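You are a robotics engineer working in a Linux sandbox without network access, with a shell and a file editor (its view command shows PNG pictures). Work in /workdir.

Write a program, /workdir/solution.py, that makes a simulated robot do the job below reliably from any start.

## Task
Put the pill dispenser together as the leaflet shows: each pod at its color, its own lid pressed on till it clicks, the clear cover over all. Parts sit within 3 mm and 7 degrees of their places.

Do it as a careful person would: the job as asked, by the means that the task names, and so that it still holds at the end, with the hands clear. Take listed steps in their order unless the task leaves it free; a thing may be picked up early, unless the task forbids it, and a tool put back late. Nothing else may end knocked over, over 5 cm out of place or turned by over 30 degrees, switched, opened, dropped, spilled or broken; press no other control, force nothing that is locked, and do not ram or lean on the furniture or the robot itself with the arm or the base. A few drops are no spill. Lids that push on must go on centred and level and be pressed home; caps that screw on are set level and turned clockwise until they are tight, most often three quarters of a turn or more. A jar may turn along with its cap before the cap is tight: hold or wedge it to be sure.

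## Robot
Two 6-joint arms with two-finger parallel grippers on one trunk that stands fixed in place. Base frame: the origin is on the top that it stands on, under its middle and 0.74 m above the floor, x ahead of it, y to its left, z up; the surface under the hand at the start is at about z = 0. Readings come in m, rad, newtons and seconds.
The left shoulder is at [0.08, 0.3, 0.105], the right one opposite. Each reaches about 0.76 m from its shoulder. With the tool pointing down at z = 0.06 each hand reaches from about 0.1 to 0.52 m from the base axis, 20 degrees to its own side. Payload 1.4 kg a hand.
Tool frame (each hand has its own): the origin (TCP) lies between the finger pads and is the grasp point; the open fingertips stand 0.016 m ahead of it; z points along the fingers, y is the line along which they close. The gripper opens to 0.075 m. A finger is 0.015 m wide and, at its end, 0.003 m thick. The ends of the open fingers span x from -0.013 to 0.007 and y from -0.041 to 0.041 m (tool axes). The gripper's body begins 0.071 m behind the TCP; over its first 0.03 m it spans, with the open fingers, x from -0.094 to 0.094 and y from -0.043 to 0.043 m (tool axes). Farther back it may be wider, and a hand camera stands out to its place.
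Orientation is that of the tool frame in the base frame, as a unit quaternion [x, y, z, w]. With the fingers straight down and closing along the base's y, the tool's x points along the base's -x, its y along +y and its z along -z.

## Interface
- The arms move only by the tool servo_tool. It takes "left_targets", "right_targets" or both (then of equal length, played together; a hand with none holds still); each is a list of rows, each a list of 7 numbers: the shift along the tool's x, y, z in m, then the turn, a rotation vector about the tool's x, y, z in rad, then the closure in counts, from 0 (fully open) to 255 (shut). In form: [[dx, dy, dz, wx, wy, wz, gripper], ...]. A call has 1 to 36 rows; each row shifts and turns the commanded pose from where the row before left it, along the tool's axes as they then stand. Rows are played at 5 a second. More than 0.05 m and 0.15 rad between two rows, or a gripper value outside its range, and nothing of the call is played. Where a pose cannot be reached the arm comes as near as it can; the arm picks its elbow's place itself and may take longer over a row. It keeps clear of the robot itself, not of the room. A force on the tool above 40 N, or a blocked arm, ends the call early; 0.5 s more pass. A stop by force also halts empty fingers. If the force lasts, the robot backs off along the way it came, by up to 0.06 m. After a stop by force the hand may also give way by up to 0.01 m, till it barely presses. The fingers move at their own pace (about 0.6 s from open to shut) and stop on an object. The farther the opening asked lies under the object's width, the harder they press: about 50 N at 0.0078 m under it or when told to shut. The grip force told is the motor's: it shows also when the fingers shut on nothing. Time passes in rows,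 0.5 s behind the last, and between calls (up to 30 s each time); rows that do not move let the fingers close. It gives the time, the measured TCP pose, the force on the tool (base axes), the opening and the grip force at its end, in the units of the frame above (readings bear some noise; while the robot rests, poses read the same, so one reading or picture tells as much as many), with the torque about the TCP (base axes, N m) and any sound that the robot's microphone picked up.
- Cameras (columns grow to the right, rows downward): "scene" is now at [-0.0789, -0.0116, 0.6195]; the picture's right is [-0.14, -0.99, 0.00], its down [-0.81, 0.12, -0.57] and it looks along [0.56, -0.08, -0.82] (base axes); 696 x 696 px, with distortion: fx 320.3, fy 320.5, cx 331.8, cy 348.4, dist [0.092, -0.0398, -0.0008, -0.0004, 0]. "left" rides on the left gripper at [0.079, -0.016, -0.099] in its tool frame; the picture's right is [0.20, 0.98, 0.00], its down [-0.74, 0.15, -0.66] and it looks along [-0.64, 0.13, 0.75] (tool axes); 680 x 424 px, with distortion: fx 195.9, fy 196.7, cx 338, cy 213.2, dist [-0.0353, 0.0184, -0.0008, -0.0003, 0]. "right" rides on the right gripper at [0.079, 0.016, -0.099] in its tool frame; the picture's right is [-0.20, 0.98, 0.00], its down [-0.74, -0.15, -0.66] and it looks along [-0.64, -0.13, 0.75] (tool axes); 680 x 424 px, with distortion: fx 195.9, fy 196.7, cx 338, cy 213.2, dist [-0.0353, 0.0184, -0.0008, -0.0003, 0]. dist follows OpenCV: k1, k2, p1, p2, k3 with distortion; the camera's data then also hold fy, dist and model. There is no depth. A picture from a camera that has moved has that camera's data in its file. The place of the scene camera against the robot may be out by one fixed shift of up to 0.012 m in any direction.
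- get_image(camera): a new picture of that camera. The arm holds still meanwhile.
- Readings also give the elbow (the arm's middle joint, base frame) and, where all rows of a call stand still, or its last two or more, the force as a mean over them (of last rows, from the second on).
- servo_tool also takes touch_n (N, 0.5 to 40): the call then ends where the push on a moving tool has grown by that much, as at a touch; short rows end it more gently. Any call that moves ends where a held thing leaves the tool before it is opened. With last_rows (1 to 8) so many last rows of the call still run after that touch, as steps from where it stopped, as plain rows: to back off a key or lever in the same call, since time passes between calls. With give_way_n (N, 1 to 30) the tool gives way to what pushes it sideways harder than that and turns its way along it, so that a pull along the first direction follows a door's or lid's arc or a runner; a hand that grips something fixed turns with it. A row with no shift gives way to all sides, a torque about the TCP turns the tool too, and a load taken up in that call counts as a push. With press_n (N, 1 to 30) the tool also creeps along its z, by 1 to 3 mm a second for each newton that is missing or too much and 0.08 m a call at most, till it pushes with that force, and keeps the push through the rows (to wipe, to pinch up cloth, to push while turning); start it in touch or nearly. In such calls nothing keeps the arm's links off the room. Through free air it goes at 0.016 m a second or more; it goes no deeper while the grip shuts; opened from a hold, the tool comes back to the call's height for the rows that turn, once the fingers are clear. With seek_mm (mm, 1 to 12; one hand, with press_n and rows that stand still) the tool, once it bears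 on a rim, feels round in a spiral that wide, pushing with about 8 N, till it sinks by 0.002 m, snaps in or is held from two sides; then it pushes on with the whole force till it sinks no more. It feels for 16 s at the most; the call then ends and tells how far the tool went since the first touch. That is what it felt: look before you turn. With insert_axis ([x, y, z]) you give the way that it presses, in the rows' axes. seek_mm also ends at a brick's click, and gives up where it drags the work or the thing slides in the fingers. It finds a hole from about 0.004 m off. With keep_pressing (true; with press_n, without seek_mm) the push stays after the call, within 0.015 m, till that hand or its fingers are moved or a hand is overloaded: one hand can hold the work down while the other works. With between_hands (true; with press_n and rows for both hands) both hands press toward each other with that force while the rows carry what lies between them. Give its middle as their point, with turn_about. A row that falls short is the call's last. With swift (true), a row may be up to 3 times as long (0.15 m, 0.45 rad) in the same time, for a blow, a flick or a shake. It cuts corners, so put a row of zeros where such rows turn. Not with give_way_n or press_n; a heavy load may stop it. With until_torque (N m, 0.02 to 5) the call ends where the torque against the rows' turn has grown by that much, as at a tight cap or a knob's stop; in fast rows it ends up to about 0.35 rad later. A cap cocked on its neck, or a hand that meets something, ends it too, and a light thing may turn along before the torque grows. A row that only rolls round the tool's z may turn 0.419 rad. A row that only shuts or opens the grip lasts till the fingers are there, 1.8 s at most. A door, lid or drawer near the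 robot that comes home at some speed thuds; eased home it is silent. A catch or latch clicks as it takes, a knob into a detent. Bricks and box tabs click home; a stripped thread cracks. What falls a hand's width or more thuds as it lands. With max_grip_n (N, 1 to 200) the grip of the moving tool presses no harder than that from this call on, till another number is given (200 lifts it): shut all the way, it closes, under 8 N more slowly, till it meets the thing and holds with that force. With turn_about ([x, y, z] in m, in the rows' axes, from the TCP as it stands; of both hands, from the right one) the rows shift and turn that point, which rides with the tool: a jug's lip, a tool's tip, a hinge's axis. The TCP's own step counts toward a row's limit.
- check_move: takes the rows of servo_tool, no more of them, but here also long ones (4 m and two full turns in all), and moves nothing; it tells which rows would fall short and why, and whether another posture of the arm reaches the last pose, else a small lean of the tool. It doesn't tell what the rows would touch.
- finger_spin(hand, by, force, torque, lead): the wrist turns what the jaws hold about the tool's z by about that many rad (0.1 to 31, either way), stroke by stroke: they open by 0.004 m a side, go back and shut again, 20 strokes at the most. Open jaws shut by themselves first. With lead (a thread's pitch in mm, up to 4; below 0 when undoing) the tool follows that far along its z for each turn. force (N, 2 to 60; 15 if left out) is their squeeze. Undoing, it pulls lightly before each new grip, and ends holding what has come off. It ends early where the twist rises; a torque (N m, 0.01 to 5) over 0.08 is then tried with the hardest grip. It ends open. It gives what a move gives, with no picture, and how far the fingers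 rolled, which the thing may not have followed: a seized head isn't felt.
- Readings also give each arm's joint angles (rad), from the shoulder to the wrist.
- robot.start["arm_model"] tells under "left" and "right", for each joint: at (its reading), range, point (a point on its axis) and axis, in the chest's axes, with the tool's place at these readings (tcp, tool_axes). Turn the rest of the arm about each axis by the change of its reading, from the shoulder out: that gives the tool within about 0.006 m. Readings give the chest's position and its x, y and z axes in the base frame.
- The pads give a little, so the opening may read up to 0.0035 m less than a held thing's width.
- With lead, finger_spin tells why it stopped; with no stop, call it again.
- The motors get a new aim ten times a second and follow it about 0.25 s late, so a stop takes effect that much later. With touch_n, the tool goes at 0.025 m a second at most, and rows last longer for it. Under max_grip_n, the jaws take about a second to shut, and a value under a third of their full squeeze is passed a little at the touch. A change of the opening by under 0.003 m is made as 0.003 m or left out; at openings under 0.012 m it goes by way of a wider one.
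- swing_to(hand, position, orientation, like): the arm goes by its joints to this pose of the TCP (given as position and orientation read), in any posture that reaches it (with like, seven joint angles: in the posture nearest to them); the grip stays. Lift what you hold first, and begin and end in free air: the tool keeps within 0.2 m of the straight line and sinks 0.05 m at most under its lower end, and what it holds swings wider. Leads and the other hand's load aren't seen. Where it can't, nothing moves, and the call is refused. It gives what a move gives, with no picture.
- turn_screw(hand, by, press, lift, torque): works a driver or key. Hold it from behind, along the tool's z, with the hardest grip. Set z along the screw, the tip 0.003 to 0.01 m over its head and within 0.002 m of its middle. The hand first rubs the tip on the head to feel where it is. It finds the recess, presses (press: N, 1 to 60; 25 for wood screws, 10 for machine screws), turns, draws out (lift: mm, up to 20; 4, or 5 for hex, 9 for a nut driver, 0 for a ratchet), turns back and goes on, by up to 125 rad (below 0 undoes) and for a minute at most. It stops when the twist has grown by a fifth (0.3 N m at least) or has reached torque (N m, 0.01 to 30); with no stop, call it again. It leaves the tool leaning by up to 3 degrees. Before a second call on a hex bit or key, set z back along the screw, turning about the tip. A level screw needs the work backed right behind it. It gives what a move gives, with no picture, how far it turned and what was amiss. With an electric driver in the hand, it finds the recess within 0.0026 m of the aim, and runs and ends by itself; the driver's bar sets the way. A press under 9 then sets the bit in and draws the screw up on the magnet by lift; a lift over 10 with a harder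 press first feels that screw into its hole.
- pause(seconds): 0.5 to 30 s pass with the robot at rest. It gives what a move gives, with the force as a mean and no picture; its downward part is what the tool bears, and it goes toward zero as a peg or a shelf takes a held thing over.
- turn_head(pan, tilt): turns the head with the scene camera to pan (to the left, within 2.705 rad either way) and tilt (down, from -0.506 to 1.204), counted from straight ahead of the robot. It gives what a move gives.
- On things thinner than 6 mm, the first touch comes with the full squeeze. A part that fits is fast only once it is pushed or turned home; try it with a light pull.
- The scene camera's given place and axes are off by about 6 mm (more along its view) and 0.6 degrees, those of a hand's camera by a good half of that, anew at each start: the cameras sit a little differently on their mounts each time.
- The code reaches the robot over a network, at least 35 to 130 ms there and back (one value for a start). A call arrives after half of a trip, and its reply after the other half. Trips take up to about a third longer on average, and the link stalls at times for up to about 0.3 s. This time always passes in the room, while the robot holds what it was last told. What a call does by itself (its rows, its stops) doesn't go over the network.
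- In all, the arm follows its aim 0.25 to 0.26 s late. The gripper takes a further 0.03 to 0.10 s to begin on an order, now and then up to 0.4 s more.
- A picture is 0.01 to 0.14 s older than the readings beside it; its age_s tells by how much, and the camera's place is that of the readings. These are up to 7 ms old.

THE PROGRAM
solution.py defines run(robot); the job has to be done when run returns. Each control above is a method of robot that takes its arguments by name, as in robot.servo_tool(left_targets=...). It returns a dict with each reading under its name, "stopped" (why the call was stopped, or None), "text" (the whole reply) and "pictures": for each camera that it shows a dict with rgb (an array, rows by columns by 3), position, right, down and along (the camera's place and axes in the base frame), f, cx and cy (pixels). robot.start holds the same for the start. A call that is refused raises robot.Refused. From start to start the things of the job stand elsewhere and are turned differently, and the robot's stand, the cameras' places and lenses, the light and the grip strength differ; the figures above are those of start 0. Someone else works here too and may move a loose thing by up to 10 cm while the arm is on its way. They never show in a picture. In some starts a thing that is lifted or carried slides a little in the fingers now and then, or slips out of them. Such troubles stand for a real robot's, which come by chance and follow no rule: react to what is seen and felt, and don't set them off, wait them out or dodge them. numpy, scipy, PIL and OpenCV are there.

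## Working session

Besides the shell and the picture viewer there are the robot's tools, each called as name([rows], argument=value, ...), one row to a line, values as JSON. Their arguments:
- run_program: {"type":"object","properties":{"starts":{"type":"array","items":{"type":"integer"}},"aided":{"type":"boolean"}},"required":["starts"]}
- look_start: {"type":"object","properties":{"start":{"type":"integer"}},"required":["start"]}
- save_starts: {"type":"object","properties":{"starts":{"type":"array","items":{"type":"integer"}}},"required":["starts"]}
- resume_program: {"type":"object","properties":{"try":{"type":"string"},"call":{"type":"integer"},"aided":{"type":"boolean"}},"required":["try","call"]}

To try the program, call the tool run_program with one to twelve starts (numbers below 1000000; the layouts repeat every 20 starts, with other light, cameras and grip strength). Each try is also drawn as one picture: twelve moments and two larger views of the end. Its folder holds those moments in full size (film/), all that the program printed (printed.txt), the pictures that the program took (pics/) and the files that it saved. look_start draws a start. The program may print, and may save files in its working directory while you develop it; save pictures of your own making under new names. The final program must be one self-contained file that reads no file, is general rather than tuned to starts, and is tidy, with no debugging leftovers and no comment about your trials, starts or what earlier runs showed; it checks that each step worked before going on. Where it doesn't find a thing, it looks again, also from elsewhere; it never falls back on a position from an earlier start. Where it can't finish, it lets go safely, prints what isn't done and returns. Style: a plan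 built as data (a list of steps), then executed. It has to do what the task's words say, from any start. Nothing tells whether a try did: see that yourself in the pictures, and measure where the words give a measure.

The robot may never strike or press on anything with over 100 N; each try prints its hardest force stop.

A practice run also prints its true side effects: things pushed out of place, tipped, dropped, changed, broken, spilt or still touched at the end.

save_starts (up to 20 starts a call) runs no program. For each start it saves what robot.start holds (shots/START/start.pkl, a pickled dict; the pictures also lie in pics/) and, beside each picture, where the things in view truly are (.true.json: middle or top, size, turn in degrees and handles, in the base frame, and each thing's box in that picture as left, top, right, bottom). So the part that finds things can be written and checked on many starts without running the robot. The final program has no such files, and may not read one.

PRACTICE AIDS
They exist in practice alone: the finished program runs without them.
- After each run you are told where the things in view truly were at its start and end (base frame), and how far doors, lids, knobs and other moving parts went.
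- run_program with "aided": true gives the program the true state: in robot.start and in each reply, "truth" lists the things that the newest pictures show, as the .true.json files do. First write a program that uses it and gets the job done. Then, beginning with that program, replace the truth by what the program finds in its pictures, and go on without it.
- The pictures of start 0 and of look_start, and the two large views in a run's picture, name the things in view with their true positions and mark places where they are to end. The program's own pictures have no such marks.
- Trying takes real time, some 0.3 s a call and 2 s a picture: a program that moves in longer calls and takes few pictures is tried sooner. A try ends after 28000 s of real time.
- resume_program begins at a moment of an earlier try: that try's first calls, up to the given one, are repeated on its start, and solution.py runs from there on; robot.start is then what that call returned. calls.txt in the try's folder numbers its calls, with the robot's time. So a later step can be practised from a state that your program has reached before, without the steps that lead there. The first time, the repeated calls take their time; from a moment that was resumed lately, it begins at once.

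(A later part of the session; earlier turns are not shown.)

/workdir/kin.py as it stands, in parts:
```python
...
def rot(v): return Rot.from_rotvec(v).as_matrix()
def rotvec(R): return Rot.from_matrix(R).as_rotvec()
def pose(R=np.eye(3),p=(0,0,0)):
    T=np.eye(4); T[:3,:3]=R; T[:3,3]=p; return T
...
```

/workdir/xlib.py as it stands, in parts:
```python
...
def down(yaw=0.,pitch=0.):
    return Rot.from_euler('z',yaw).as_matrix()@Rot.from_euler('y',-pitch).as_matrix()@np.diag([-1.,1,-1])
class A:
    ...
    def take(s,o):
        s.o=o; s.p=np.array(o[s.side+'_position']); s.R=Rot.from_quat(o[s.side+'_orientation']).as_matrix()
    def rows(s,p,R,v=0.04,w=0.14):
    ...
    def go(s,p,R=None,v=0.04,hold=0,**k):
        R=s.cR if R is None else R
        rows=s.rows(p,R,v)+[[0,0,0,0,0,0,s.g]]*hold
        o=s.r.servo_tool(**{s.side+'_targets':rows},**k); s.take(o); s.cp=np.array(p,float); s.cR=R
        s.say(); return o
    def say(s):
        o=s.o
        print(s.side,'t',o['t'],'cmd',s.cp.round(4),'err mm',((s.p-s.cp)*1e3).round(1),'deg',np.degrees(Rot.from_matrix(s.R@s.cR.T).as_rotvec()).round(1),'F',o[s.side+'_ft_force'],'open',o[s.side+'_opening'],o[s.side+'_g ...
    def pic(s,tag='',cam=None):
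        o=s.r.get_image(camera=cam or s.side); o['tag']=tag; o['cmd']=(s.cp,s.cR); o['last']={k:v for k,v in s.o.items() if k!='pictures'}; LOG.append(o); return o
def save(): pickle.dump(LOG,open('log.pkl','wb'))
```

```bash
cd /workdir; cat xlib.py > solution.py; cat >> solution.py <<'E'
def run(robot):
    L=A(robot,'left'); R=A(robot,'right')
    def v(a,p,Rm,tag=''):
        a.go(p,Rm,hold=3); a.pic(tag); print([k for k in a.o if 'reach' in k])
    v(L,[0.362,0.144,0.09],down(0))
    v(L,[0.362,0.144,0.06],down(0))
    v(L,[0.42,0.15,0.06],down(0))
    v(L,[0.40,0.15,0.06],down(0,0.5))
    v(L,[0.36,0.11,0.06],down(-1.5,0.5))
    v(L,[0.33,0.06,0.06],down(-1.5,0.))
    v(L,[0.33,0.02,0.055],down(-1.5,0.5))
    v(L,[0.35,0.06,0.055],down(0,0.))
    v(L,[0.39,0.06,0.07],down(0,0.5))
    L.go([0.3,0.3,0.12],down(0))
    v(R,[0.335,-0.1,0.10],down(0))
    v(R,[0.335,-0.05,0.06],down(0))
    v(R,[0.39,-0.05,0.07],down(0))
    v(R,[0.39,-0.13,0.05],down(0))
    v(R,[0.34,-0.13,0.06],down(1.6))
    v(R,[0.34,-0.05,0.06],down(1.6))
    v(R,[0.44,-0.05,0.10],down(0.1,0.3))
    v(R,[0.48,-0.12,0.08],down(0.1,0.3))
    v(R,[0.45,-0.12,0.08],down(1.6,0.1))
    v(R,[0.45,-0.05,0.16],down(0.3,0.7))
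    v(R,[0.54,-0.03,0.16],down(0.3,0.8))
    v(R,[0.56,-0.10,0.09],down(0.1,0.7))
    save()
E
```

```text
(no output)
```

run_program(starts=[0])

```text
start 0: the program ran to its end; ended at 53 s after 43 calls; force stops 0; side effects: none; picture: runs/004_start0/film.png
truly, at the start (base frame, m): red pill pod middle [0.357, 0.209, 0.02], turned -82.0 degrees; orange pill pod middle [0.133, 0.107, 0.014], turned 87.0 degrees; yellow pill pod middle [0.447, 0.215, 0.02], turned -83.0 degrees; green pill pod middle [0.308, 0.271, 0.02], turned -88.0 degrees; teal pill pod middle [0.419, 0.154, 0.02], turned -167.0 degrees; blue pill pod middle [0.208, 0.225, 0.02], turned -63.0 degrees; purple pill pod middle [0.362, 0.144, 0.02], turned -84.0 degrees; dispenser cover middle [0.46, -0.034, 0.026], turned -86.0 degrees; red pod lid middle [0.314, -0.298, 0.011], turned -122.0 degrees; orange pod lid middle [0.44, -0.217, 0.011], turned 7.0 degrees; yellow pod lid middle [0.388, -0.225, 0.011], turned -92.0 degrees; green pod lid middle [0.46, -0.297, 0.011], turned -51.0 degrees; teal pod lid middle [0.237, -0.173, 0.011], turned 8.0 degrees; blue pod lid middle [0.393, -0.29, 0.011], turned -83.0 degrees; purple pod lid middle [0.38, -0.376, 0.011], turned 15.0 degrees; pill pod holder middle [0.335, -0.043, 0.016], turned -86.0 degrees
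truly, at the end (base frame, m): red pill pod middle [0.357, 0.209, 0.02], turned -82.0 degrees; orange pill pod middle [0.133, 0.107, 0.014], turned 87.0 degrees; yellow pill pod middle [0.447, 0.215, 0.02], turned -83.0 degrees; green pill pod middle [0.308, 0.271, 0.02], turned -88.0 degrees; teal pill pod middle [0.419, 0.154, 0.02], turned -167.0 degrees; blue pill pod middle [0.208, 0.225, 0.02], turned -63.0 degrees; purple pill pod middle [0.362, 0.144, 0.02], turned -84.0 degrees; dispenser cover middle [0.46, -0.034, 0.026], turned -86.0 degrees; red pod lid middle [0.314, -0.298, 0.011], turned -122.0 degrees; orange pod lid middle [0.44, -0.217, 0.011], turned 7.0 degrees; yellow pod lid middle [0.388, -0.225, 0.011], turned -92.0 degrees; green pod lid middle [0.46, -0.297, 0.011], turned -51.0 degrees; teal pod lid middle [0.237, -0.173, 0.011], turned 8.0 degrees; blue pod lid middle [0.393, -0.29, 0.011], turned -83.0 degrees; pill dispenser leaflet middle [0.644, -0.021, 0.132], turned -86.0 degrees; pill pod board middle [0.375, -0.04, 0.003], turned -86.0 degrees
.42 0.15 0.06] err mm [ 0.7  0.8 -0.2] deg [-0.5 -0.3  0.3] F [-6.9, 3.0, -2.3] open 0.075 0.1 None []
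[]
left t 7.6 cmd [0.4  0.15 0.06] err mm [-2.9  0.6 -1.9] deg [ 0.2  0.8 -0.7] F [4.3, -1.3, 0.3] open 0.075 0.0 None []
[]
left t 11.1 cmd [0.36 0.11 0.06] err mm [ 1.6  0.4 -0.3] deg [ 0.2 -0.3  0.5] F [-4.8, 1.8, -1.1] open 0.075 0.0 None []
[]
left t 13.2 cmd [0.33 0.06 0.06] err mm [-0.7 -0.6 -1.5] deg [-0.6 -0.2 -0.6] F [-4.6, 4.2, -0.6] open 0.075 0.0 None []
[]
left t 15.3 cmd [0.33  0.02  0.055] err mm [-0.9  0.9 -2. ] deg [ 0.9  0.1 -0.1] F [3.9, -4.4, 0.3] open 0.075 0.1 None []
[]
left t 19.0 cmd [0.35  0.06  0.055] err mm [ 0.5 -1.6  0.5] deg [-0.6 -0.2 -0.6] F [-5.0, 3.6, -0.9] open 0.075 0.0 None []
[]
left t 21.1 cmd [0.39 0.06 0.07] err mm [-2.4 -0.6 -1.8] deg [ 0.1  0.8 -0.2] F [4.6, -3.6, 1.0] open 0.075 0.1 None []
[]
left t 23.2 cmd [0.3  0.3  0.12] err mm [ 7.5  1.1 -1.2] deg [ 0.7 -1.1  1.7] F [-4.0, -0.6, -1.6] open 0.075 0.1 None []
right t 25.6 cmd [ 0.335 -0.1    0.1  ] err mm [-2.6 -2.1  0.7] deg [0.2 0.3 0.7] F [-5.4, -3.4, -1.3] open 0.075 0.1 None []
[]
right t 27.3 cmd [ 0.335 -0.05   0.06 ] err mm [-0.7 -1.6  2.5] deg [0.1 0.2 0.7] F [-4.4, -3.7, -0.9] open 0.075 0.0 None []
[]
right t 29.0 cmd [ 0.39 -0.05  0.07] err mm [-2.7  0.2  2.9] deg [ 0.5 -0.5 -0.5] F [-6.4, -5.1, -2.0] open 0.075 0.0 None []
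[]
right t 30.9 cmd [ 0.39 -0.13  0.05] err mm [-1.6  0.8 -1.1] deg [-0.1  0.3 -0.3] F [6.3, 2.9, -0.1] open 0.075 0.0 None []
[]
right t 34.6 cmd [ 0.34 -0.13  0.06] err mm [-1.7 -0.7 -1.7] deg [-0.2  0.5 -0.5] F [4.6, 3.3, 0.2] open 0.075 0.0 None []
[]
right t 36.3 cmd [ 0.34 -0.05  0.06] err mm [ 2.4  2.1 -0.3] deg [ 0.5 -0.2  0.6] F [-5.1, -5.5, -1.8] open 0.075 0.1 None []
[]
right t 39.8 cmd [ 0.44 -0.05  0.1 ] err mm [-0.7  1.5  0.3] deg [0.5 0.  0.8] F [2.0, 2.0, 1.9] open 0.075 0.0 None []
[]
right t 41.7 cmd [ 0.48 -0.12  0.08] err mm [-1.4 -1.2 -1.7] deg [-0.2  0.1 -0.5] F [1.7, 1.3, 1.1] open 0.075 0.1 None []
[]
right t 45.2 cmd [ 0.45 -0.12  0.08] err mm [ 2.9 -1.5  0.8] deg [-0.  -0.7 -0.6] F [2.2, 0.1, 1.8] open 0.075 0.1 None []
[]
right t 48.7 cmd [ 0.45 -0.05  0.16] err mm [-2.7 -0.7 -4.3] deg [-0.7  0.7  0.7] F [4.8, 2.6, 2.2] open 0.075 0.0 None []
[]
right t 50.6 cmd [ 0.54 -0.03  0.16] err mm [-3.4 -2.6 -0.6] deg [-0.   0.2 -0.6] F [-3.8, -2.9, -1.1] open 0.075 0.1 None []
[]
right t 52.5 cmd [ 0.56 -0.1   0.09] err mm [-0.8  1.1  1.9] deg [-0.2  0.4  0.7] F [0.5, -1.3, 1.5] open 0.075 0.1 None []
[]
```

```bash
cd /workdir; cat > mont.py <<'E'
import sys,pickle,numpy as np,cv2
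def mont(ims,cols,fn):
    ims=list(ims); ims+=[ims[0]*0]*(-len(ims)%cols)
    cv2.imwrite(fn,np.vstack([np.hstack(ims[i:i+cols]) for i in range(0,len(ims),cols)])[:,:,::-1])
E
python3 - <<'E'
from mont import *
L=pickle.load(open('runs/004_start0/log.pkl','rb'))
ims=[np.ascontiguousarray(list(l['pictures'].values())[0]['rgb'][::-1,::-1]) for l in L]
for i,m in enumerate(ims): cv2.putText(m,str(i),(5,25),0,0.8,(255,0,0),2)
mont(ims[:9],3,'v/a.png'); mont(ims[9:],3,'v/b.png')
E
```

```text
(no output)
```

View /workdir/v/a.png

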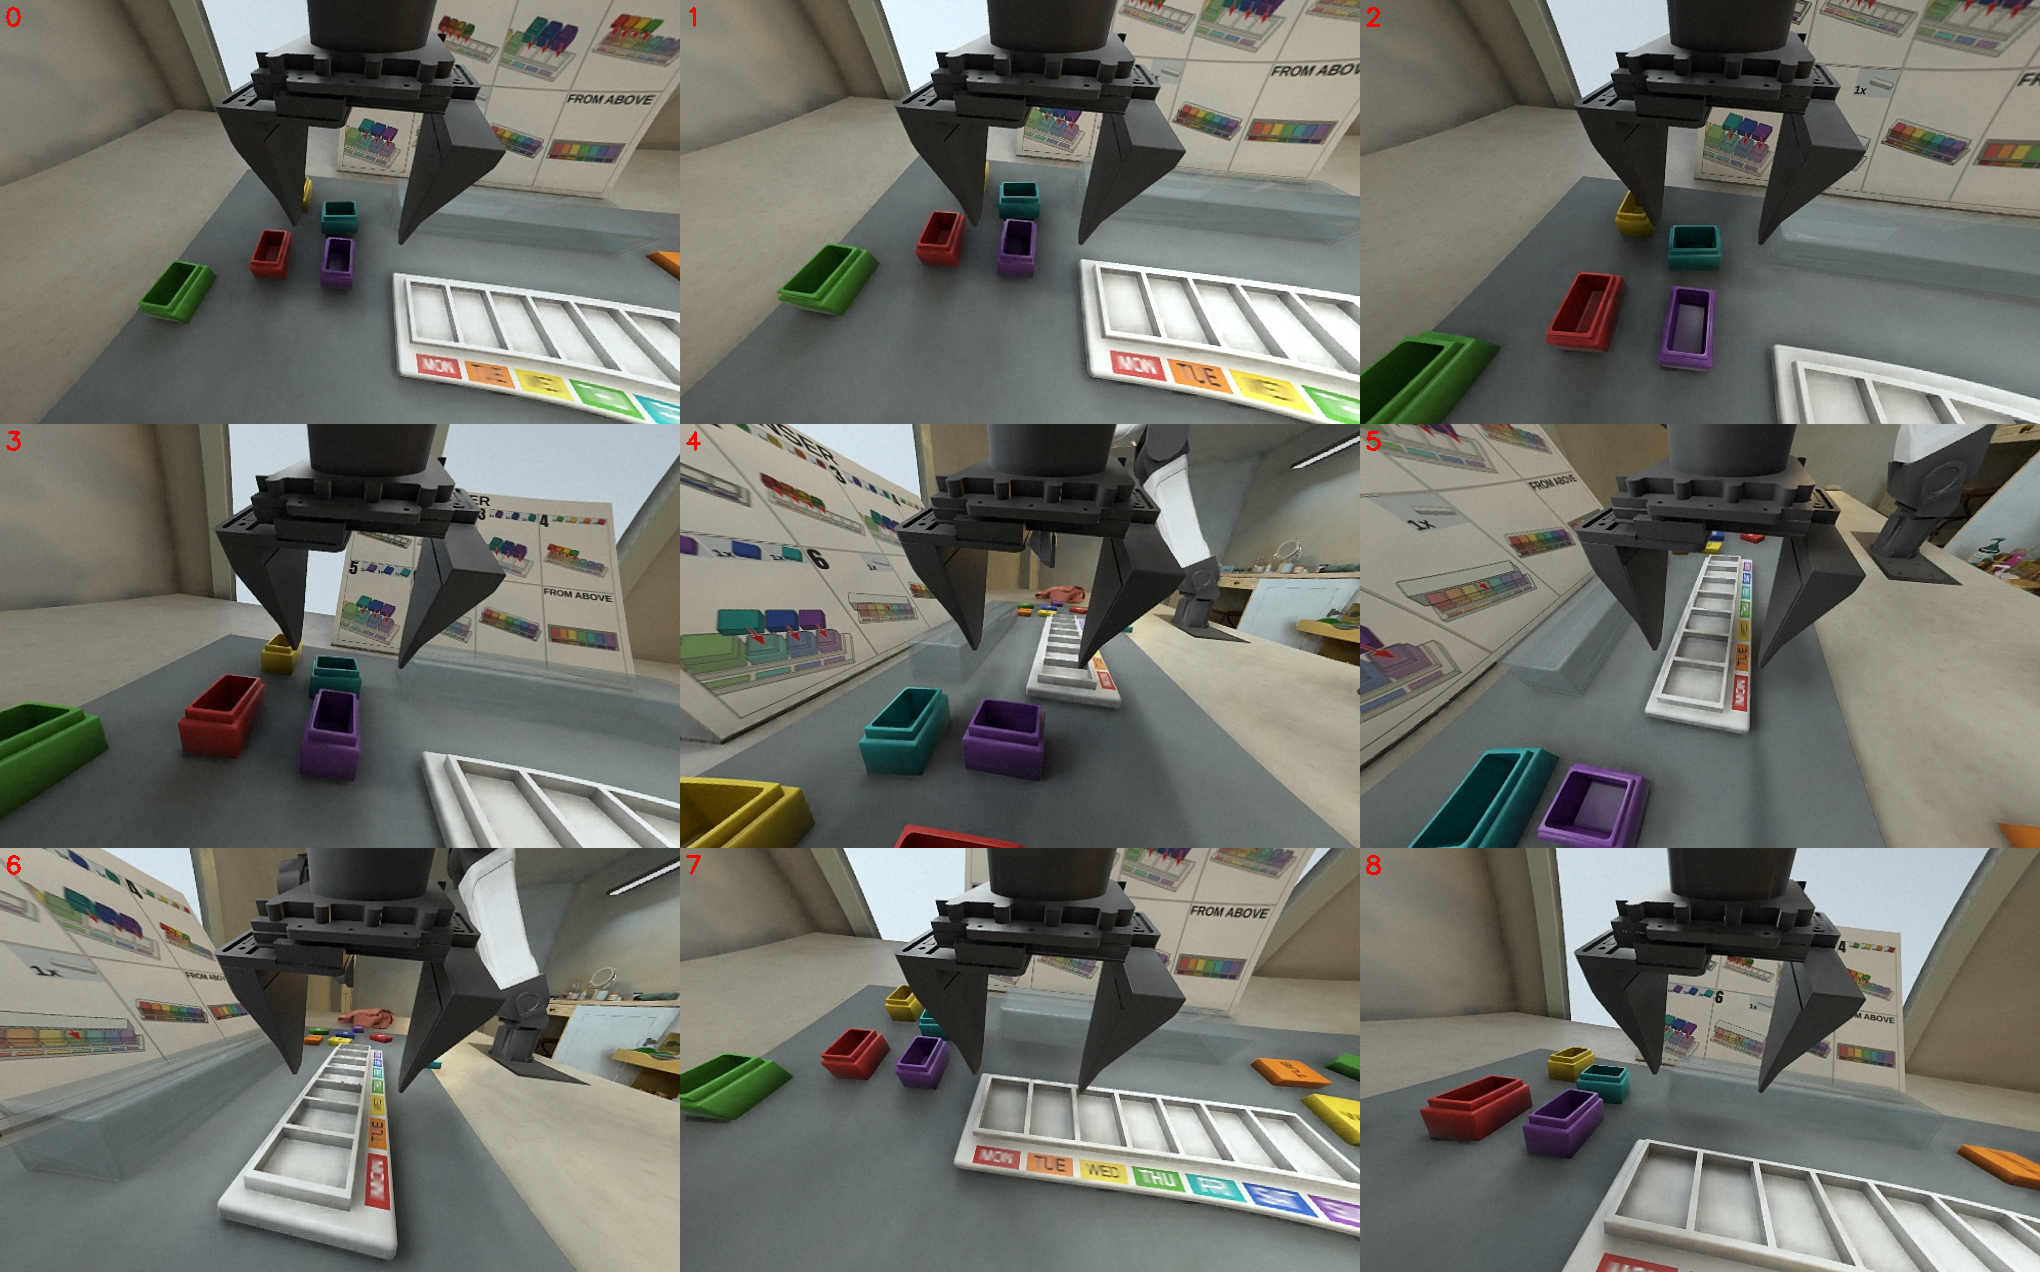

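View /workdir/v/b.png

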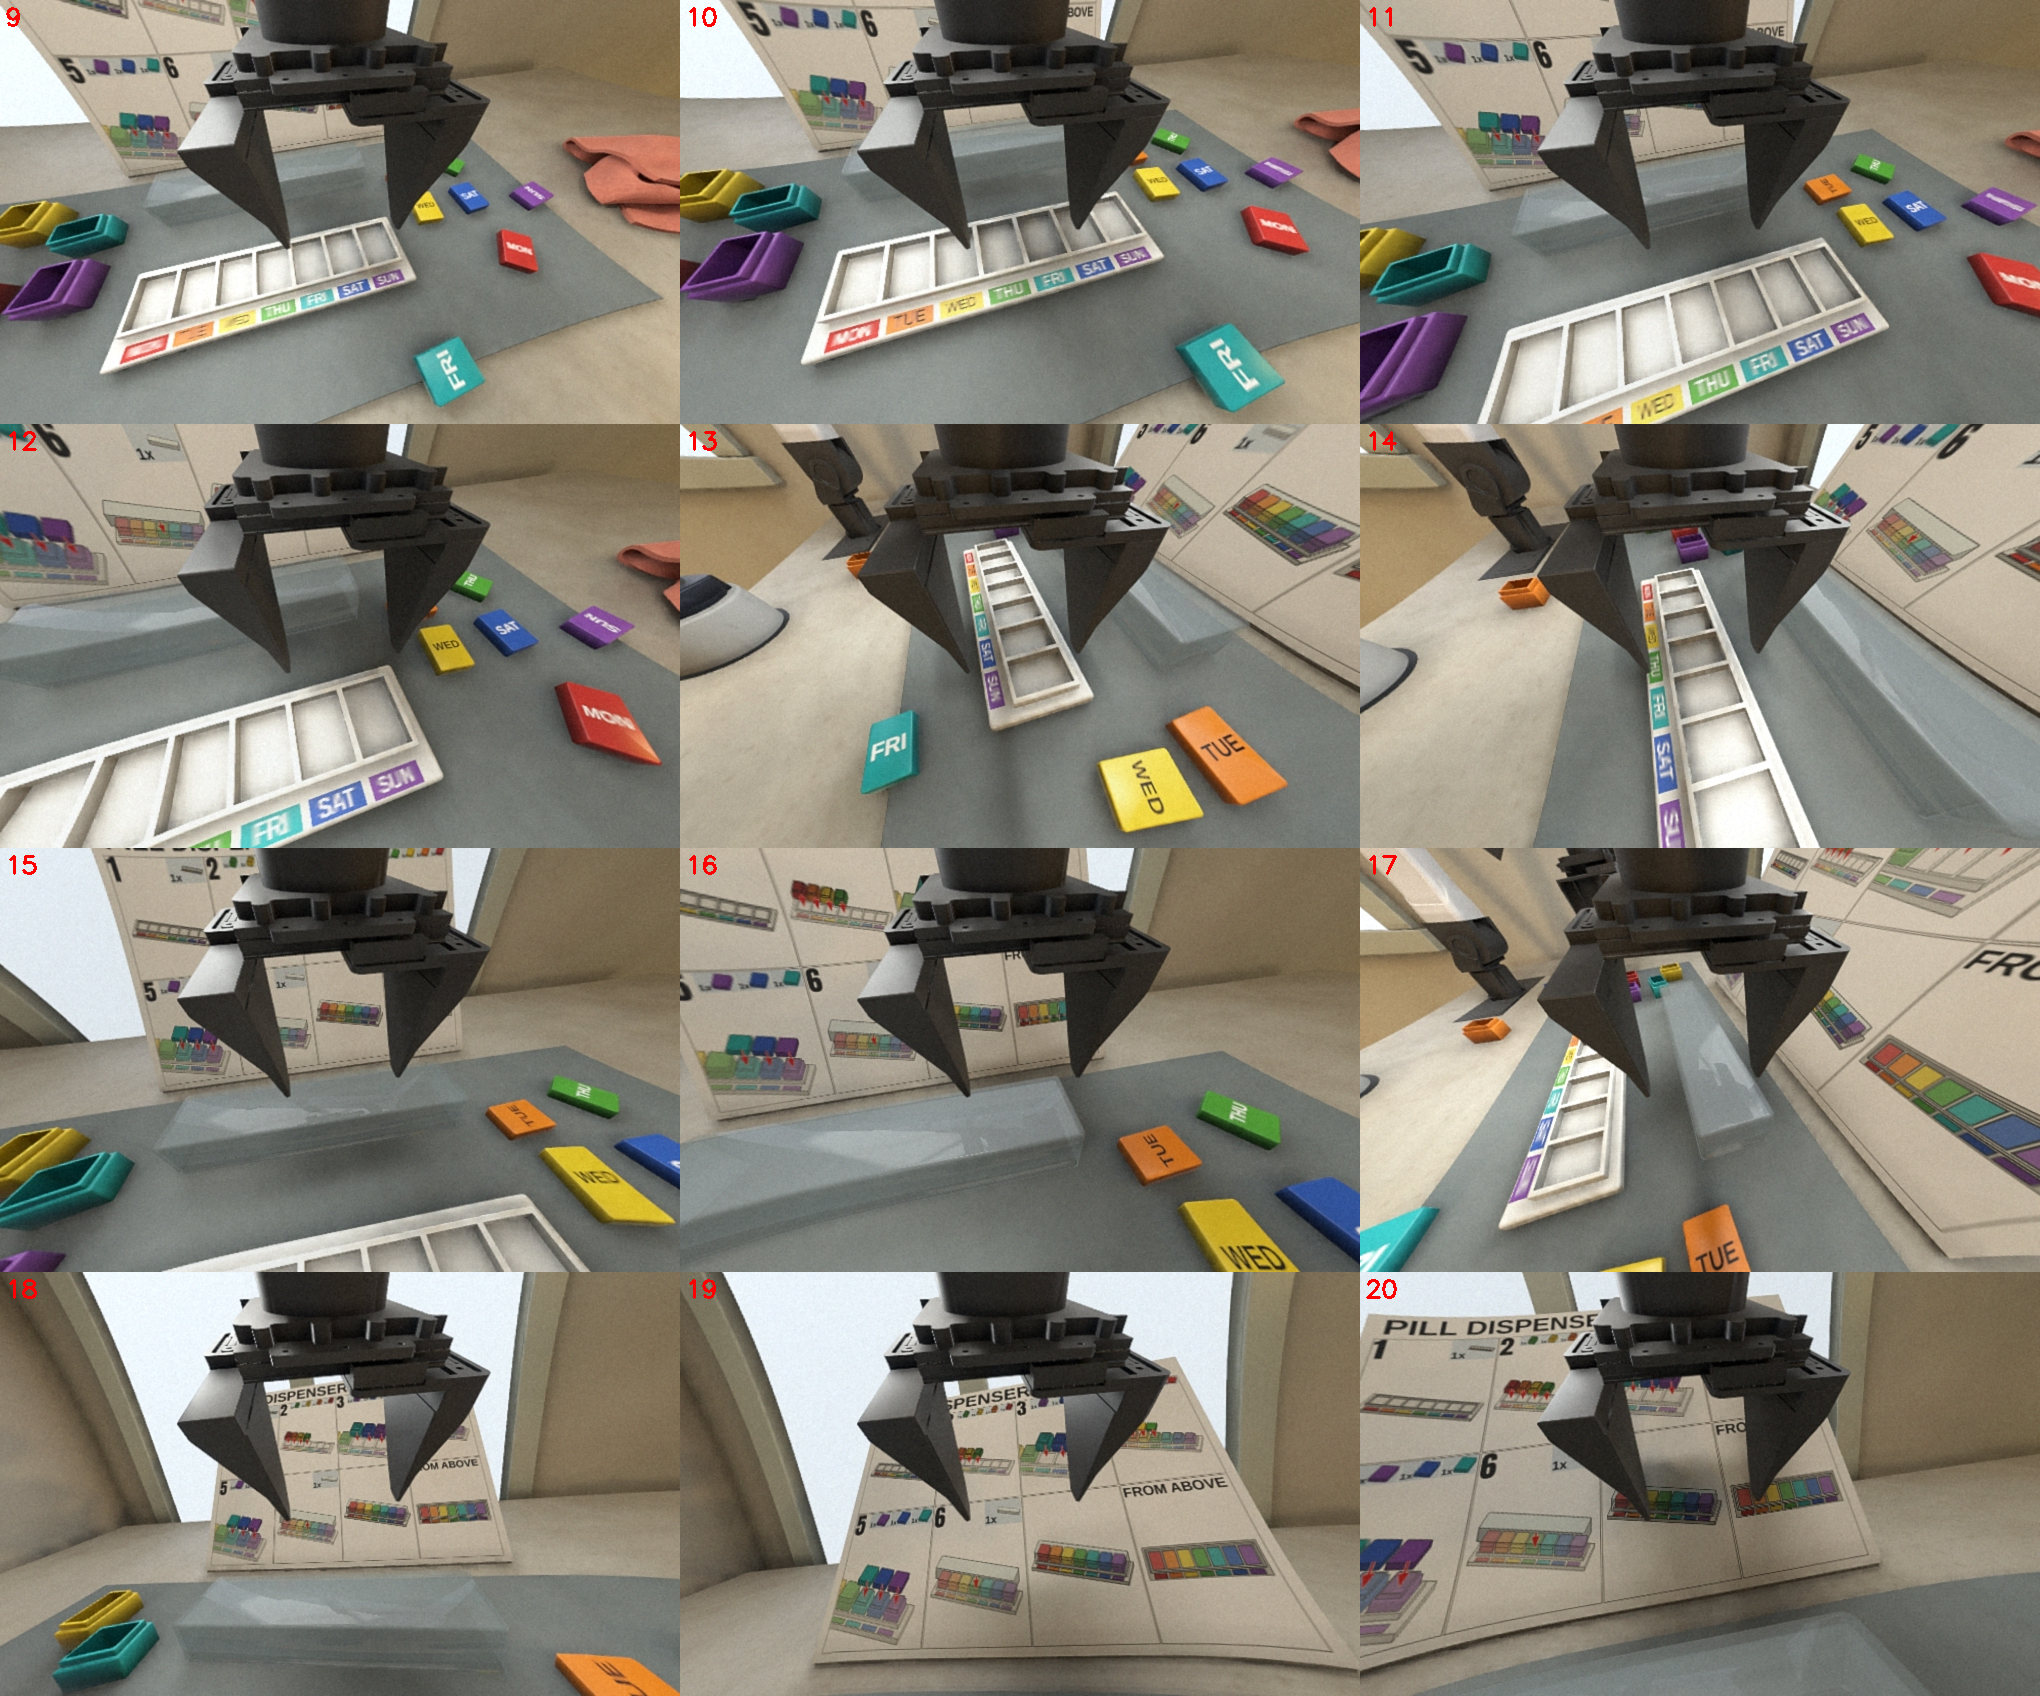

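```bash
cd /workdir; python3 - <<'E'
from mont import *
L=pickle.load(open('runs/004_start0/log.pkl','rb'))
ims=[np.ascontiguousarray(list(l['pictures'].values())[0]['rgb'][::-1,::-1]) for l in L]
def crop(i,x,y,w,h,g=1):
    c=cv2.resize(ims[i][y:y+h,x:x+w],(800,600),interpolation=cv2.INTER_CUBIC); return (255*(c/255.)**g).astype('uint8')
mont([crop(4,170,230,200,150,0.6),crop(6,205,265,200,150),crop(2,290,265,160,120,0.6),crop(13,400,260,216,162)],2,'v/a.png')
E
```

```text
(no output)
```

View /workdir/v/a.png

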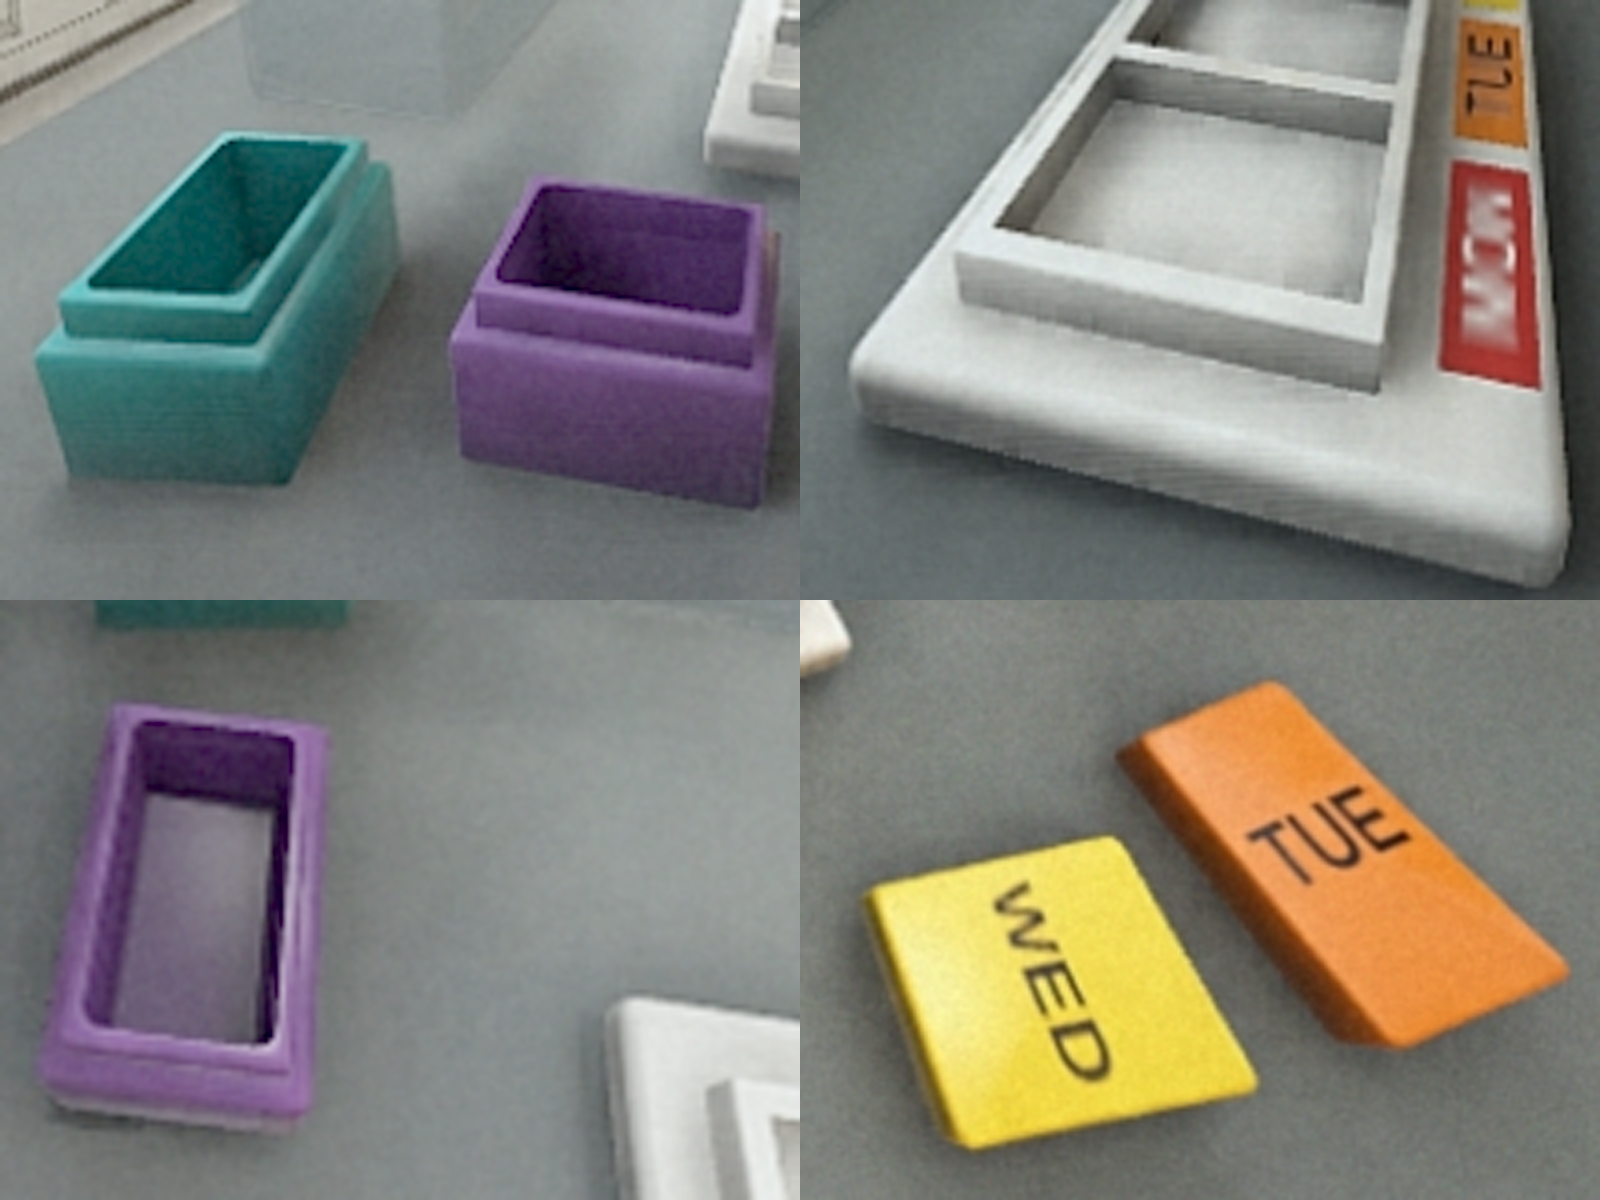

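```bash
cd /workdir; cat > geo.py <<'E'
import numpy as np,cv2,pickle,json
from kin import *
from mont import mont
from scipy.optimize import least_squares
inv=np.linalg.inv
def tf(T,P): return np.asarray(P)@T[:3,:3].T+T[:3,3]
def twist(x): return pose(rot(x[3:6]),x[:3])
class View:
    def __init__(s,p):
        s.rgb=p['rgb']; s.f=np.array([p['f'],p['fy']]); s.c=np.array([p['cx'],p['cy']]); s.k=p['dist']
        s.T=pose(Rot.from_matrix(np.array([p['right'],p['down'],p['along']]).T).as_matrix(),p['position'])
        s.img=s.rgb.astype(np.float32)
    def proj(s,P):
        z=np.maximum(P[...,2],1e-3); x=P[...,0]/z; y=P[...,1]/z; r=np.minimum(x*x+y*y,6); k1,k2,p1,p2,k3=s.k
        g=1+r*(k1+r*(k2+r*k3))
        return np.stack([x*g+2*p1*x*y+p2*(r+2*x*x),y*g+p1*(r+2*y*y)+2*p2*x*y],-1)*s.f+s.c
    def sample(s,img,uv): return cv2.remap(img,uv[...,0].astype('f'),uv[...,1].astype('f'),cv2.INTER_CUBIC,borderMode=cv2.BORDER_REPLICATE)
def hidden(eye,P,boxes,eps=3e-4):
    d=P-eye; L=np.linalg.norm(d,axis=1); d=d/L[:,None]; d[np.abs(d)<1e-9]=1e-9; h=np.zeros(len(P),bool)
    for lo,hi,r in boxes:
        a=(np.array(lo)+r*.6+1e-5-eye)/d; b=(np.array(hi)-r*.6-1e-5-eye)/d
        t0=np.minimum(a,b).max(1); t1=np.maximum(a,b).min(1)
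        h|=(t0<t1)&(t0<L-eps)&(t1>0)
    return h
# an edge: a, b, n1, n2 (normals of its two faces), radius, count, kind
def box_edges(lo,hi,r,kind,n=(12,12,5),skip_bottom=False):
    lo=np.array(lo)+r; hi=np.array(hi)-r; E=[]; I=np.eye(3)
    for ax in range(3):
        u,v=[k for k in (2,1,0) if k!=ax]
        for su in(-1,1):
            for sv in(-1,1):
                if skip_bottom and u==2 and su<0: continue
                a=lo.copy(); a[u]=hi[u] if su>0 else lo[u]; a[v]=hi[v] if sv>0 else lo[v]; b=a.copy(); b[ax]=hi[ax]
                E.append((a,b,I[u]*su,I[v]*sv,r,n[ax],kind))
    return E
def rect_edges(x0,x1,y0,y1,z,kind,n=(6,8),sg=-1):
    Z=np.array([0,0,1.]);X=np.array([1.,0,0]);Y=np.array([0,1.,0]); A=np.array
    return [(A([x0,y0,z]),A([x1,y0,z]),Z,-sg*Y,0,n[0],kind),(A([x0,y1,z]),A([x1,y1,z]),Z,sg*Y,0,n[0],kind),(A([x0,y0,z]),A([x0,y1,z]),Z,-sg*X,0,n[1],kind),(A([x1,y0,z]),A([x1,y1,z]),Z,sg*X,0,n[1],kind)]
def pack(E):
    o=dict(P=[],t=[],n1=[],n2=[],r=[],kind=[],id=[])
    for i,(a,b,n1,n2,r,n,k) in enumerate(E):
        L=np.linalg.norm(b-a); m=min(0.002/L,0.3)
        for u in np.linspace(m,1-m,n):
            for key,val in zip(o,(a+(b-a)*u,(b-a)/L,n1,n2,r,k,i)): o[key].append(val)
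    return {k:np.array(v) for k,v in o.items()}
HG=dict(H=12,R=3,pitch=35,wall=3,FX=248,FY=50,cy=5.5,PY=44,lx=28,ly0=-36,ly1=-24,lz=0.2,top=20,L=264,W=77)
def holder(g):
    g={k:v*1e-3 for k,v in g.items()}; H=g['H'];top=g['top'];cy=g['cy']
    plate=([-g['L']/2,-g['W']/2,0],[g['L']/2,g['W']/2,H],g['R']); B=[plate]
    E=box_edges(*plate,0,(40,14,2))
    E+=rect_edges(-g['FX']/2,g['FX']/2,cy-g['FY']/2,cy+g['FY']/2,top,1,(40,10),1)
    w=(g['pitch']-g['wall'])/2
    for i in range(-3,4):
        x=i*g['pitch']; E+=rect_edges(x-w,x+w,cy-g['PY']/2,cy+g['PY']/2,top,1)
        E+=rect_edges(x-g['lx']/2,x+g['lx']/2,g['ly0'],g['ly1'],H+g['lz'],2,(6,3))
        E+=rect_edges(x-w,x+w,cy-g['PY']/2,cy+g['PY']/2,H,3)
    E+=rect_edges(-g['FX']/2,g['FX']/2,cy-g['FY']/2,cy+g['FY']/2,H,3,(40,10),1)
    for i in range(8):
        x=(i-3.5)*g['pitch']; B.append(([x-g['wall']/2,cy-g['FY']/2,H],[x+g['wall']/2,cy+g['FY']/2,top],0))
    B+=[([-g['FX']/2,cy-g['FY']/2,H],[g['FX']/2,cy-g['PY']/2,top],0),([-g['FX']/2,cy+g['PY']/2,H],[g['FX']/2,cy+g['FY']/2,top],0)]
    return pack(E),B
def edgepts(v,M,C):
    eye=inv(C)[:3,3]; w=eye-M['P']; w/=np.linalg.norm(w,axis=1)[:,None]
    f1=(M['n1']*w).sum(1); f2=(M['n2']*w).sum(1)
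    m=np.cross(M['t'],w); m/=np.linalg.norm(m,axis=1)[:,None]; m*=np.sign((m*(M['n1']+M['n2'])).sum(1))[:,None]
    P=M['P']+m*M['r'][:,None]; uv=v.proj(tf(C,P)); t=v.proj(tf(C,P+M['t']*1e-4))-uv; t/=np.linalg.norm(t,axis=1)[:,None]+1e-12
    n=np.c_[-t[:,1],t[:,0]]
    out=np.where((M['kind']==0)[:,None],m,M['n2']*np.where(M['kind']==3,-1,1)[:,None])
    n*=np.sign(((v.proj(tf(C,P+out*1e-4))-uv)*n).sum(1))[:,None]
    ok=np.where(M['kind']==0,f1*f2<0,np.where(M['kind']==2,f1>0.1,(f1>0.05)&(f2>0.15)))
    ok&=(tf(C,P)[:,2]>0.02)&(uv>3).all(1)&(uv<np.array(v.rgb.shape[1::-1])-4).all(1)
    return P,uv,n,ok,eye
def measure(v,M,B,C,rng,chan):
    P,uv,n,ok,eye=edgepts(v,M,C); ok&=~hidden(eye,P,B)
    s=np.arange(-rng-.5,rng+.51,.25); prof=v.sample(v.img,uv[:,None]+n[:,None]*s[:,None])
    g=chan(prof,M['kind']); 
    j=g.argmax(1); I=np.arange(len(j)); ok&=(j>0)&(j<g.shape[1]-1)&(g[I,j]>6); j=np.clip(j,1,g.shape[1]-2)
    a,b,c=g[I,j-1],g[I,j],g[I,j+1]; d=s[j+2]+.25*.5*(a-c)/np.minimum(a-2*b+c,-1e-6)
    if hasattr(v,'mask'): ok&=v.sample(v.mask,uv[:,None])[:,0]<0.1
    return uv+n*d[:,None],n,ok
def hchan(prof,kind):
    y=np.where((kind==2)[:,None],prof.min(2),prof.mean(2)); return y[:,:-4]-y[:,4:]
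def fit(v,M,B,C,chan,rngs=(6,4,3,2,2,1.5)):
    for rng in rngs:
        m,n,ok=measure(v,M,B,C,rng,chan)
        f=lambda x:np.r_[((edgepts(v,M,C@twist(x))[1]-m)*n).sum(1)[ok],x[:3]*50,x[3:]*5]
        r=least_squares(f,np.zeros(6),loss='cauchy',f_scale=rng/5,x_scale=[.001]*3+[.01]*3); C=C@twist(r.x)
    return C,r.fun[:-6]
def draw(v,M,B,C,im=None,z=2,col=(255,0,0)):
    if im is None: im=cv2.resize(v.rgb,None,fx=z,fy=z,interpolation=cv2.INTER_CUBIC)
    P,uv,n,ok,eye=edgepts(v,M,C); ok&=~hidden(eye,P,B)
    for p in uv[ok]: cv2.circle(im,tuple(((p+.5)*z*16-8).astype(int)),16,col,-1,cv2.LINE_AA,4)
    return im
def tpose(t): return pose(rot([0,0,np.radians(t['yaw'])]),[*t['centre'][:2],t['foot_top_z'][0]])
def truth(s): return {t['name']:t for c in ('scene','left','right') for t in json.load(open(f'/workdir/shots/{s}/pics/000_{c}.true.json'))['things']}
E
cat > g1.py <<'E'
from geo import *
L=pickle.load(open('runs/004_start0/log.pkl','rb')); V=[View(list(l['pictures'].values())[0]) for l in L]
for grp in (V[:9],V[9:]):
    st=np.array([cv2.GaussianBlur(v.img.mean(2),(0,0),1) for v in grp]); m=cv2.dilate((np.percentile(st,80,axis=0)<80).astype('f'),np.ones((9,9))); m[:170]=0
    for v in grp: v.mask=m
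TH=tpose(truth(0)['pill pod holder']); M,B=holder(HG); ims=[]; Cs={}
for i in [0,1,5,6,7,8,9,10,11,12,13,14]:
    v=V[i]; C0=inv(v.T)@TH
    P,uv,n,ok,eye=edgepts(v,M,C0); ok&=~hidden(eye,P,B); Pc=tf(C0,P[ok]); n=n[ok]
    y=cv2.GaussianBlur(v.img.min(2),(0,0),1.5)
    g=np.radians(np.arange(-7,7.1,.5)); G=np.stack(np.meshgrid(g,g,g[::2]),-1).reshape(-1,3)
    U=v.proj(np.einsum('gij,nj->gni',rot(G),Pc)); d=v.sample(y,U-n*1.5)-v.sample(y,U+n*1.5)
    x=G[np.tanh(d/30).sum(1).argmax()]
    C,r=fit(v,M,B,pose(rot(x))@C0,hchan); Cs[i]=C
    Tc=TH@inv(C); print(i,len(r),np.median(abs(r)).round(2),'cam err',((Tc[:3,3]-v.T[:3,3])*1e3).round(1),np.degrees(rotvec(Tc[:3,:3]@v.T[:3,:3].T)).round(1),np.degrees(rotvec(v.T[:3,:3].T@Tc[:3,:3])).round(1))
keys=[k for k in HG if k not in('L','top','lz')]; g=dict(HG)
for it in range(4):
    M,B=holder(g); me={i:measure(V[i],M,B,Cs[i],[3,2.5,2,1.5][it],hchan) for i in Cs}
    def f(x):
        gg=dict(g); gg.update({k:g[k]+d for k,d in zip(keys,x)}); M,_=holder(gg); X=x[len(keys):].reshape(-1,6)*([1e-3]*3+[1e-2]*3)
        return np.concatenate([((edgepts(V[i],M,Cs[i]@twist(xx))[1]-me[i][0])*me[i][1]).sum(1)[me[i][2]] for i,xx in zip(Cs,X)])
    r=least_squares(f,np.zeros(len(keys)+6*len(Cs)),loss='cauchy',f_scale=0.5,max_nfev=8)
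    g.update({k:g[k]+d for k,d in zip(keys,r.x)})
    for i,xx in zip(Cs,r.x[len(keys):].reshape(-1,6)): Cs[i]=Cs[i]@twist(xx*([1e-3]*3+[1e-2]*3))
    print({k:round(float(x),2) for k,x in g.items()},np.median(abs(r.fun)))
M,B=holder(g)
for i,C in Cs.items():
    v=V[i];Tc=TH@inv(C); print(i,'cam err',((Tc[:3,3]-v.T[:3,3])*1e3).round(1),np.degrees(rotvec(Tc[:3,:3]@v.T[:3,:3].T)).round(1),np.degrees(rotvec(v.T[:3,:3].T@Tc[:3,:3])).round(1))
pickle.dump((V,Cs,g),open('g1.pkl','wb'))
mont([draw(V[i],M,B,Cs[i])[:560][::-1,::-1] for i in (6,7,11,13)],2,'v/a.png')
E
time python3 g1.py
```

```text
0 288 0.23 cam err [-9.5  2.6  3.8] [-1.6 -2.2 -0.5] [-1.9 -1.9 -0.9]
1 243 0.21 cam err [-10.8   2.    2.6] [-1.6 -2.7 -0.5] [-2.3 -2.  -1. ]
5 402 0.2 cam err [-4.1  1.   2.4] [-2.6 -2.  -0.5] [-3.1  0.6  1.2]
6 396 0.23 cam err [-2.9  1.5  3.1] [-2.  -2.8 -0.5] [-2.6  0.1  2.3]
7 177 0.21 cam err [3.5 0.7 2.4] [-2.3 -2.7 -0.7] [-2.2 -2.6 -1.3]
8 115 0.23 cam err [ 2.3  0.6 -3. ] [-4.7  0.3 -2.7] [ 1.4 -4.1 -3.4]
9 382 0.33 cam err [ 7.7 -7.6  7.8] [ 0.7  3.7 -0.4] [ 3.7 -0.2  0.3]
10 337 0.31 cam err [10.1 -8.8  7.8] [-0.   4.  -0.4] [ 3.9 -0.9 -0.2]
11 226 0.18 cam err [17.8 -6.1  4.4] [-1.   6.1 -0.8] [ 5.8 -2.3 -0.8]
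12 126 0.22 cam err [14.3 -0.2  4.1] [-2.7  5.1 -2.2] [ 4.5 -4.2 -0.8]
13 396 0.22 cam err [11.1 -8.4 -0.1] [-0.1  5.3 -0.6] [1.  3.6 3.8]
14 269 0.21 cam err [15.1 -7.8 -0.3] [-0.8  5.9 -0.2] [1.7 4.1 4. ]
{'H': 12.1, 'R': 2.1, 'pitch': 35.0, 'wall': 3.69, 'FX': 248.62, 'FY': 49.24, 'cy': 5.58, 'PY': 43.33, 'lx': 30.23, 'ly0': -36.09, 'ly1': -25.1, 'lz': 0.2, 'top': 20.0, 'L': 264.0, 'W': 76.8} 0.15262362472230098
{'H': 12.1, 'R': 1.83, 'pitch': 34.97, 'wall': 3.64, 'FX': 248.6, 'FY': 48.04, 'cy': 5.0, 'PY': 44.51, 'lx': 30.25, 'ly0': -36.11, 'ly1': -25.15, 'lz': 0.2, 'top': 20.0, 'L': 264.0, 'W': 76.81} 0.14311445525172203
{'H': 12.12, 'R': 1.92, 'pitch': 34.91, 'wall': 3.73, 'FX': 248.28, 'FY': 59.19, 'cy': 10.64, 'PY': 33.13, 'lx': 30.19, 'ly0': -36.03, 'ly1': -25.09, 'lz': 0.2, 'top': 20.0, 'L': 264.0, 'W': 76.71} 0.14113294864508039
{'H': 12.11, 'R': 1.33, 'pitch': 34.96, 'wall': 3.7, 'FX': 248.34, 'FY': 53.18, 'cy': 7.66, 'PY': 39.21, 'lx': 30.23, 'ly0': -36.02, 'ly1': -25.07, 'lz': 0.2, 'top': 20.0, 'L': 264.0, 'W': 76.48} 0.1362895642326031
0 cam err [-11.8   2.6   2.8] [-1.6 -3.  -0.6] [-2.6 -2.  -1. ]
1 cam err [-11.4   2.2   2.1] [-1.6 -3.  -0.6] [-2.6 -2.  -1. ]
5 cam err [-5.5  1.1  2.2] [-2.6 -2.5 -0.5] [-3.2  1.   1.6]
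6 cam err [-3.1  1.5  2.8] [-2.1 -2.8 -0.4] [-2.6  0.2  2.3]
7 cam err [1.8 0.8 2.4] [-2.2 -2.9 -0.7] [-2.4 -2.6 -1.2]
8 cam err [ 3.5  1.  -4.1] [-5.   0.4 -2.9] [ 1.6 -4.4 -3.5]
9 cam err [10.3 -7.7  9. ] [ 0.6  4.4 -0.4] [ 4.4 -0.4  0.1]
10 cam err [12.  -9.2  8. ] [ 0.   4.6 -0.4] [ 4.5 -0.9 -0.2]
11 cam err [11.7 -8.9  7.1] [ 0.4  4.4 -0.4] [ 4.3 -0.7 -0. ]
12 cam err [10.7 -9.   7.7] [ 1.2  4.4 -0.5] [ 4.5 -0.1  0.6]
13 cam err [ 9.5 -8.9 -0.2] [-0.   4.8 -0.6] [0.9 3.1 3.5]
14 cam err [11.3 -8.5  0.1] [-0.7  4.5 -0.3] [1.4 3.  3.1]
real	0m35.877s
user	0m37.765s
sys	0m1.810s
```

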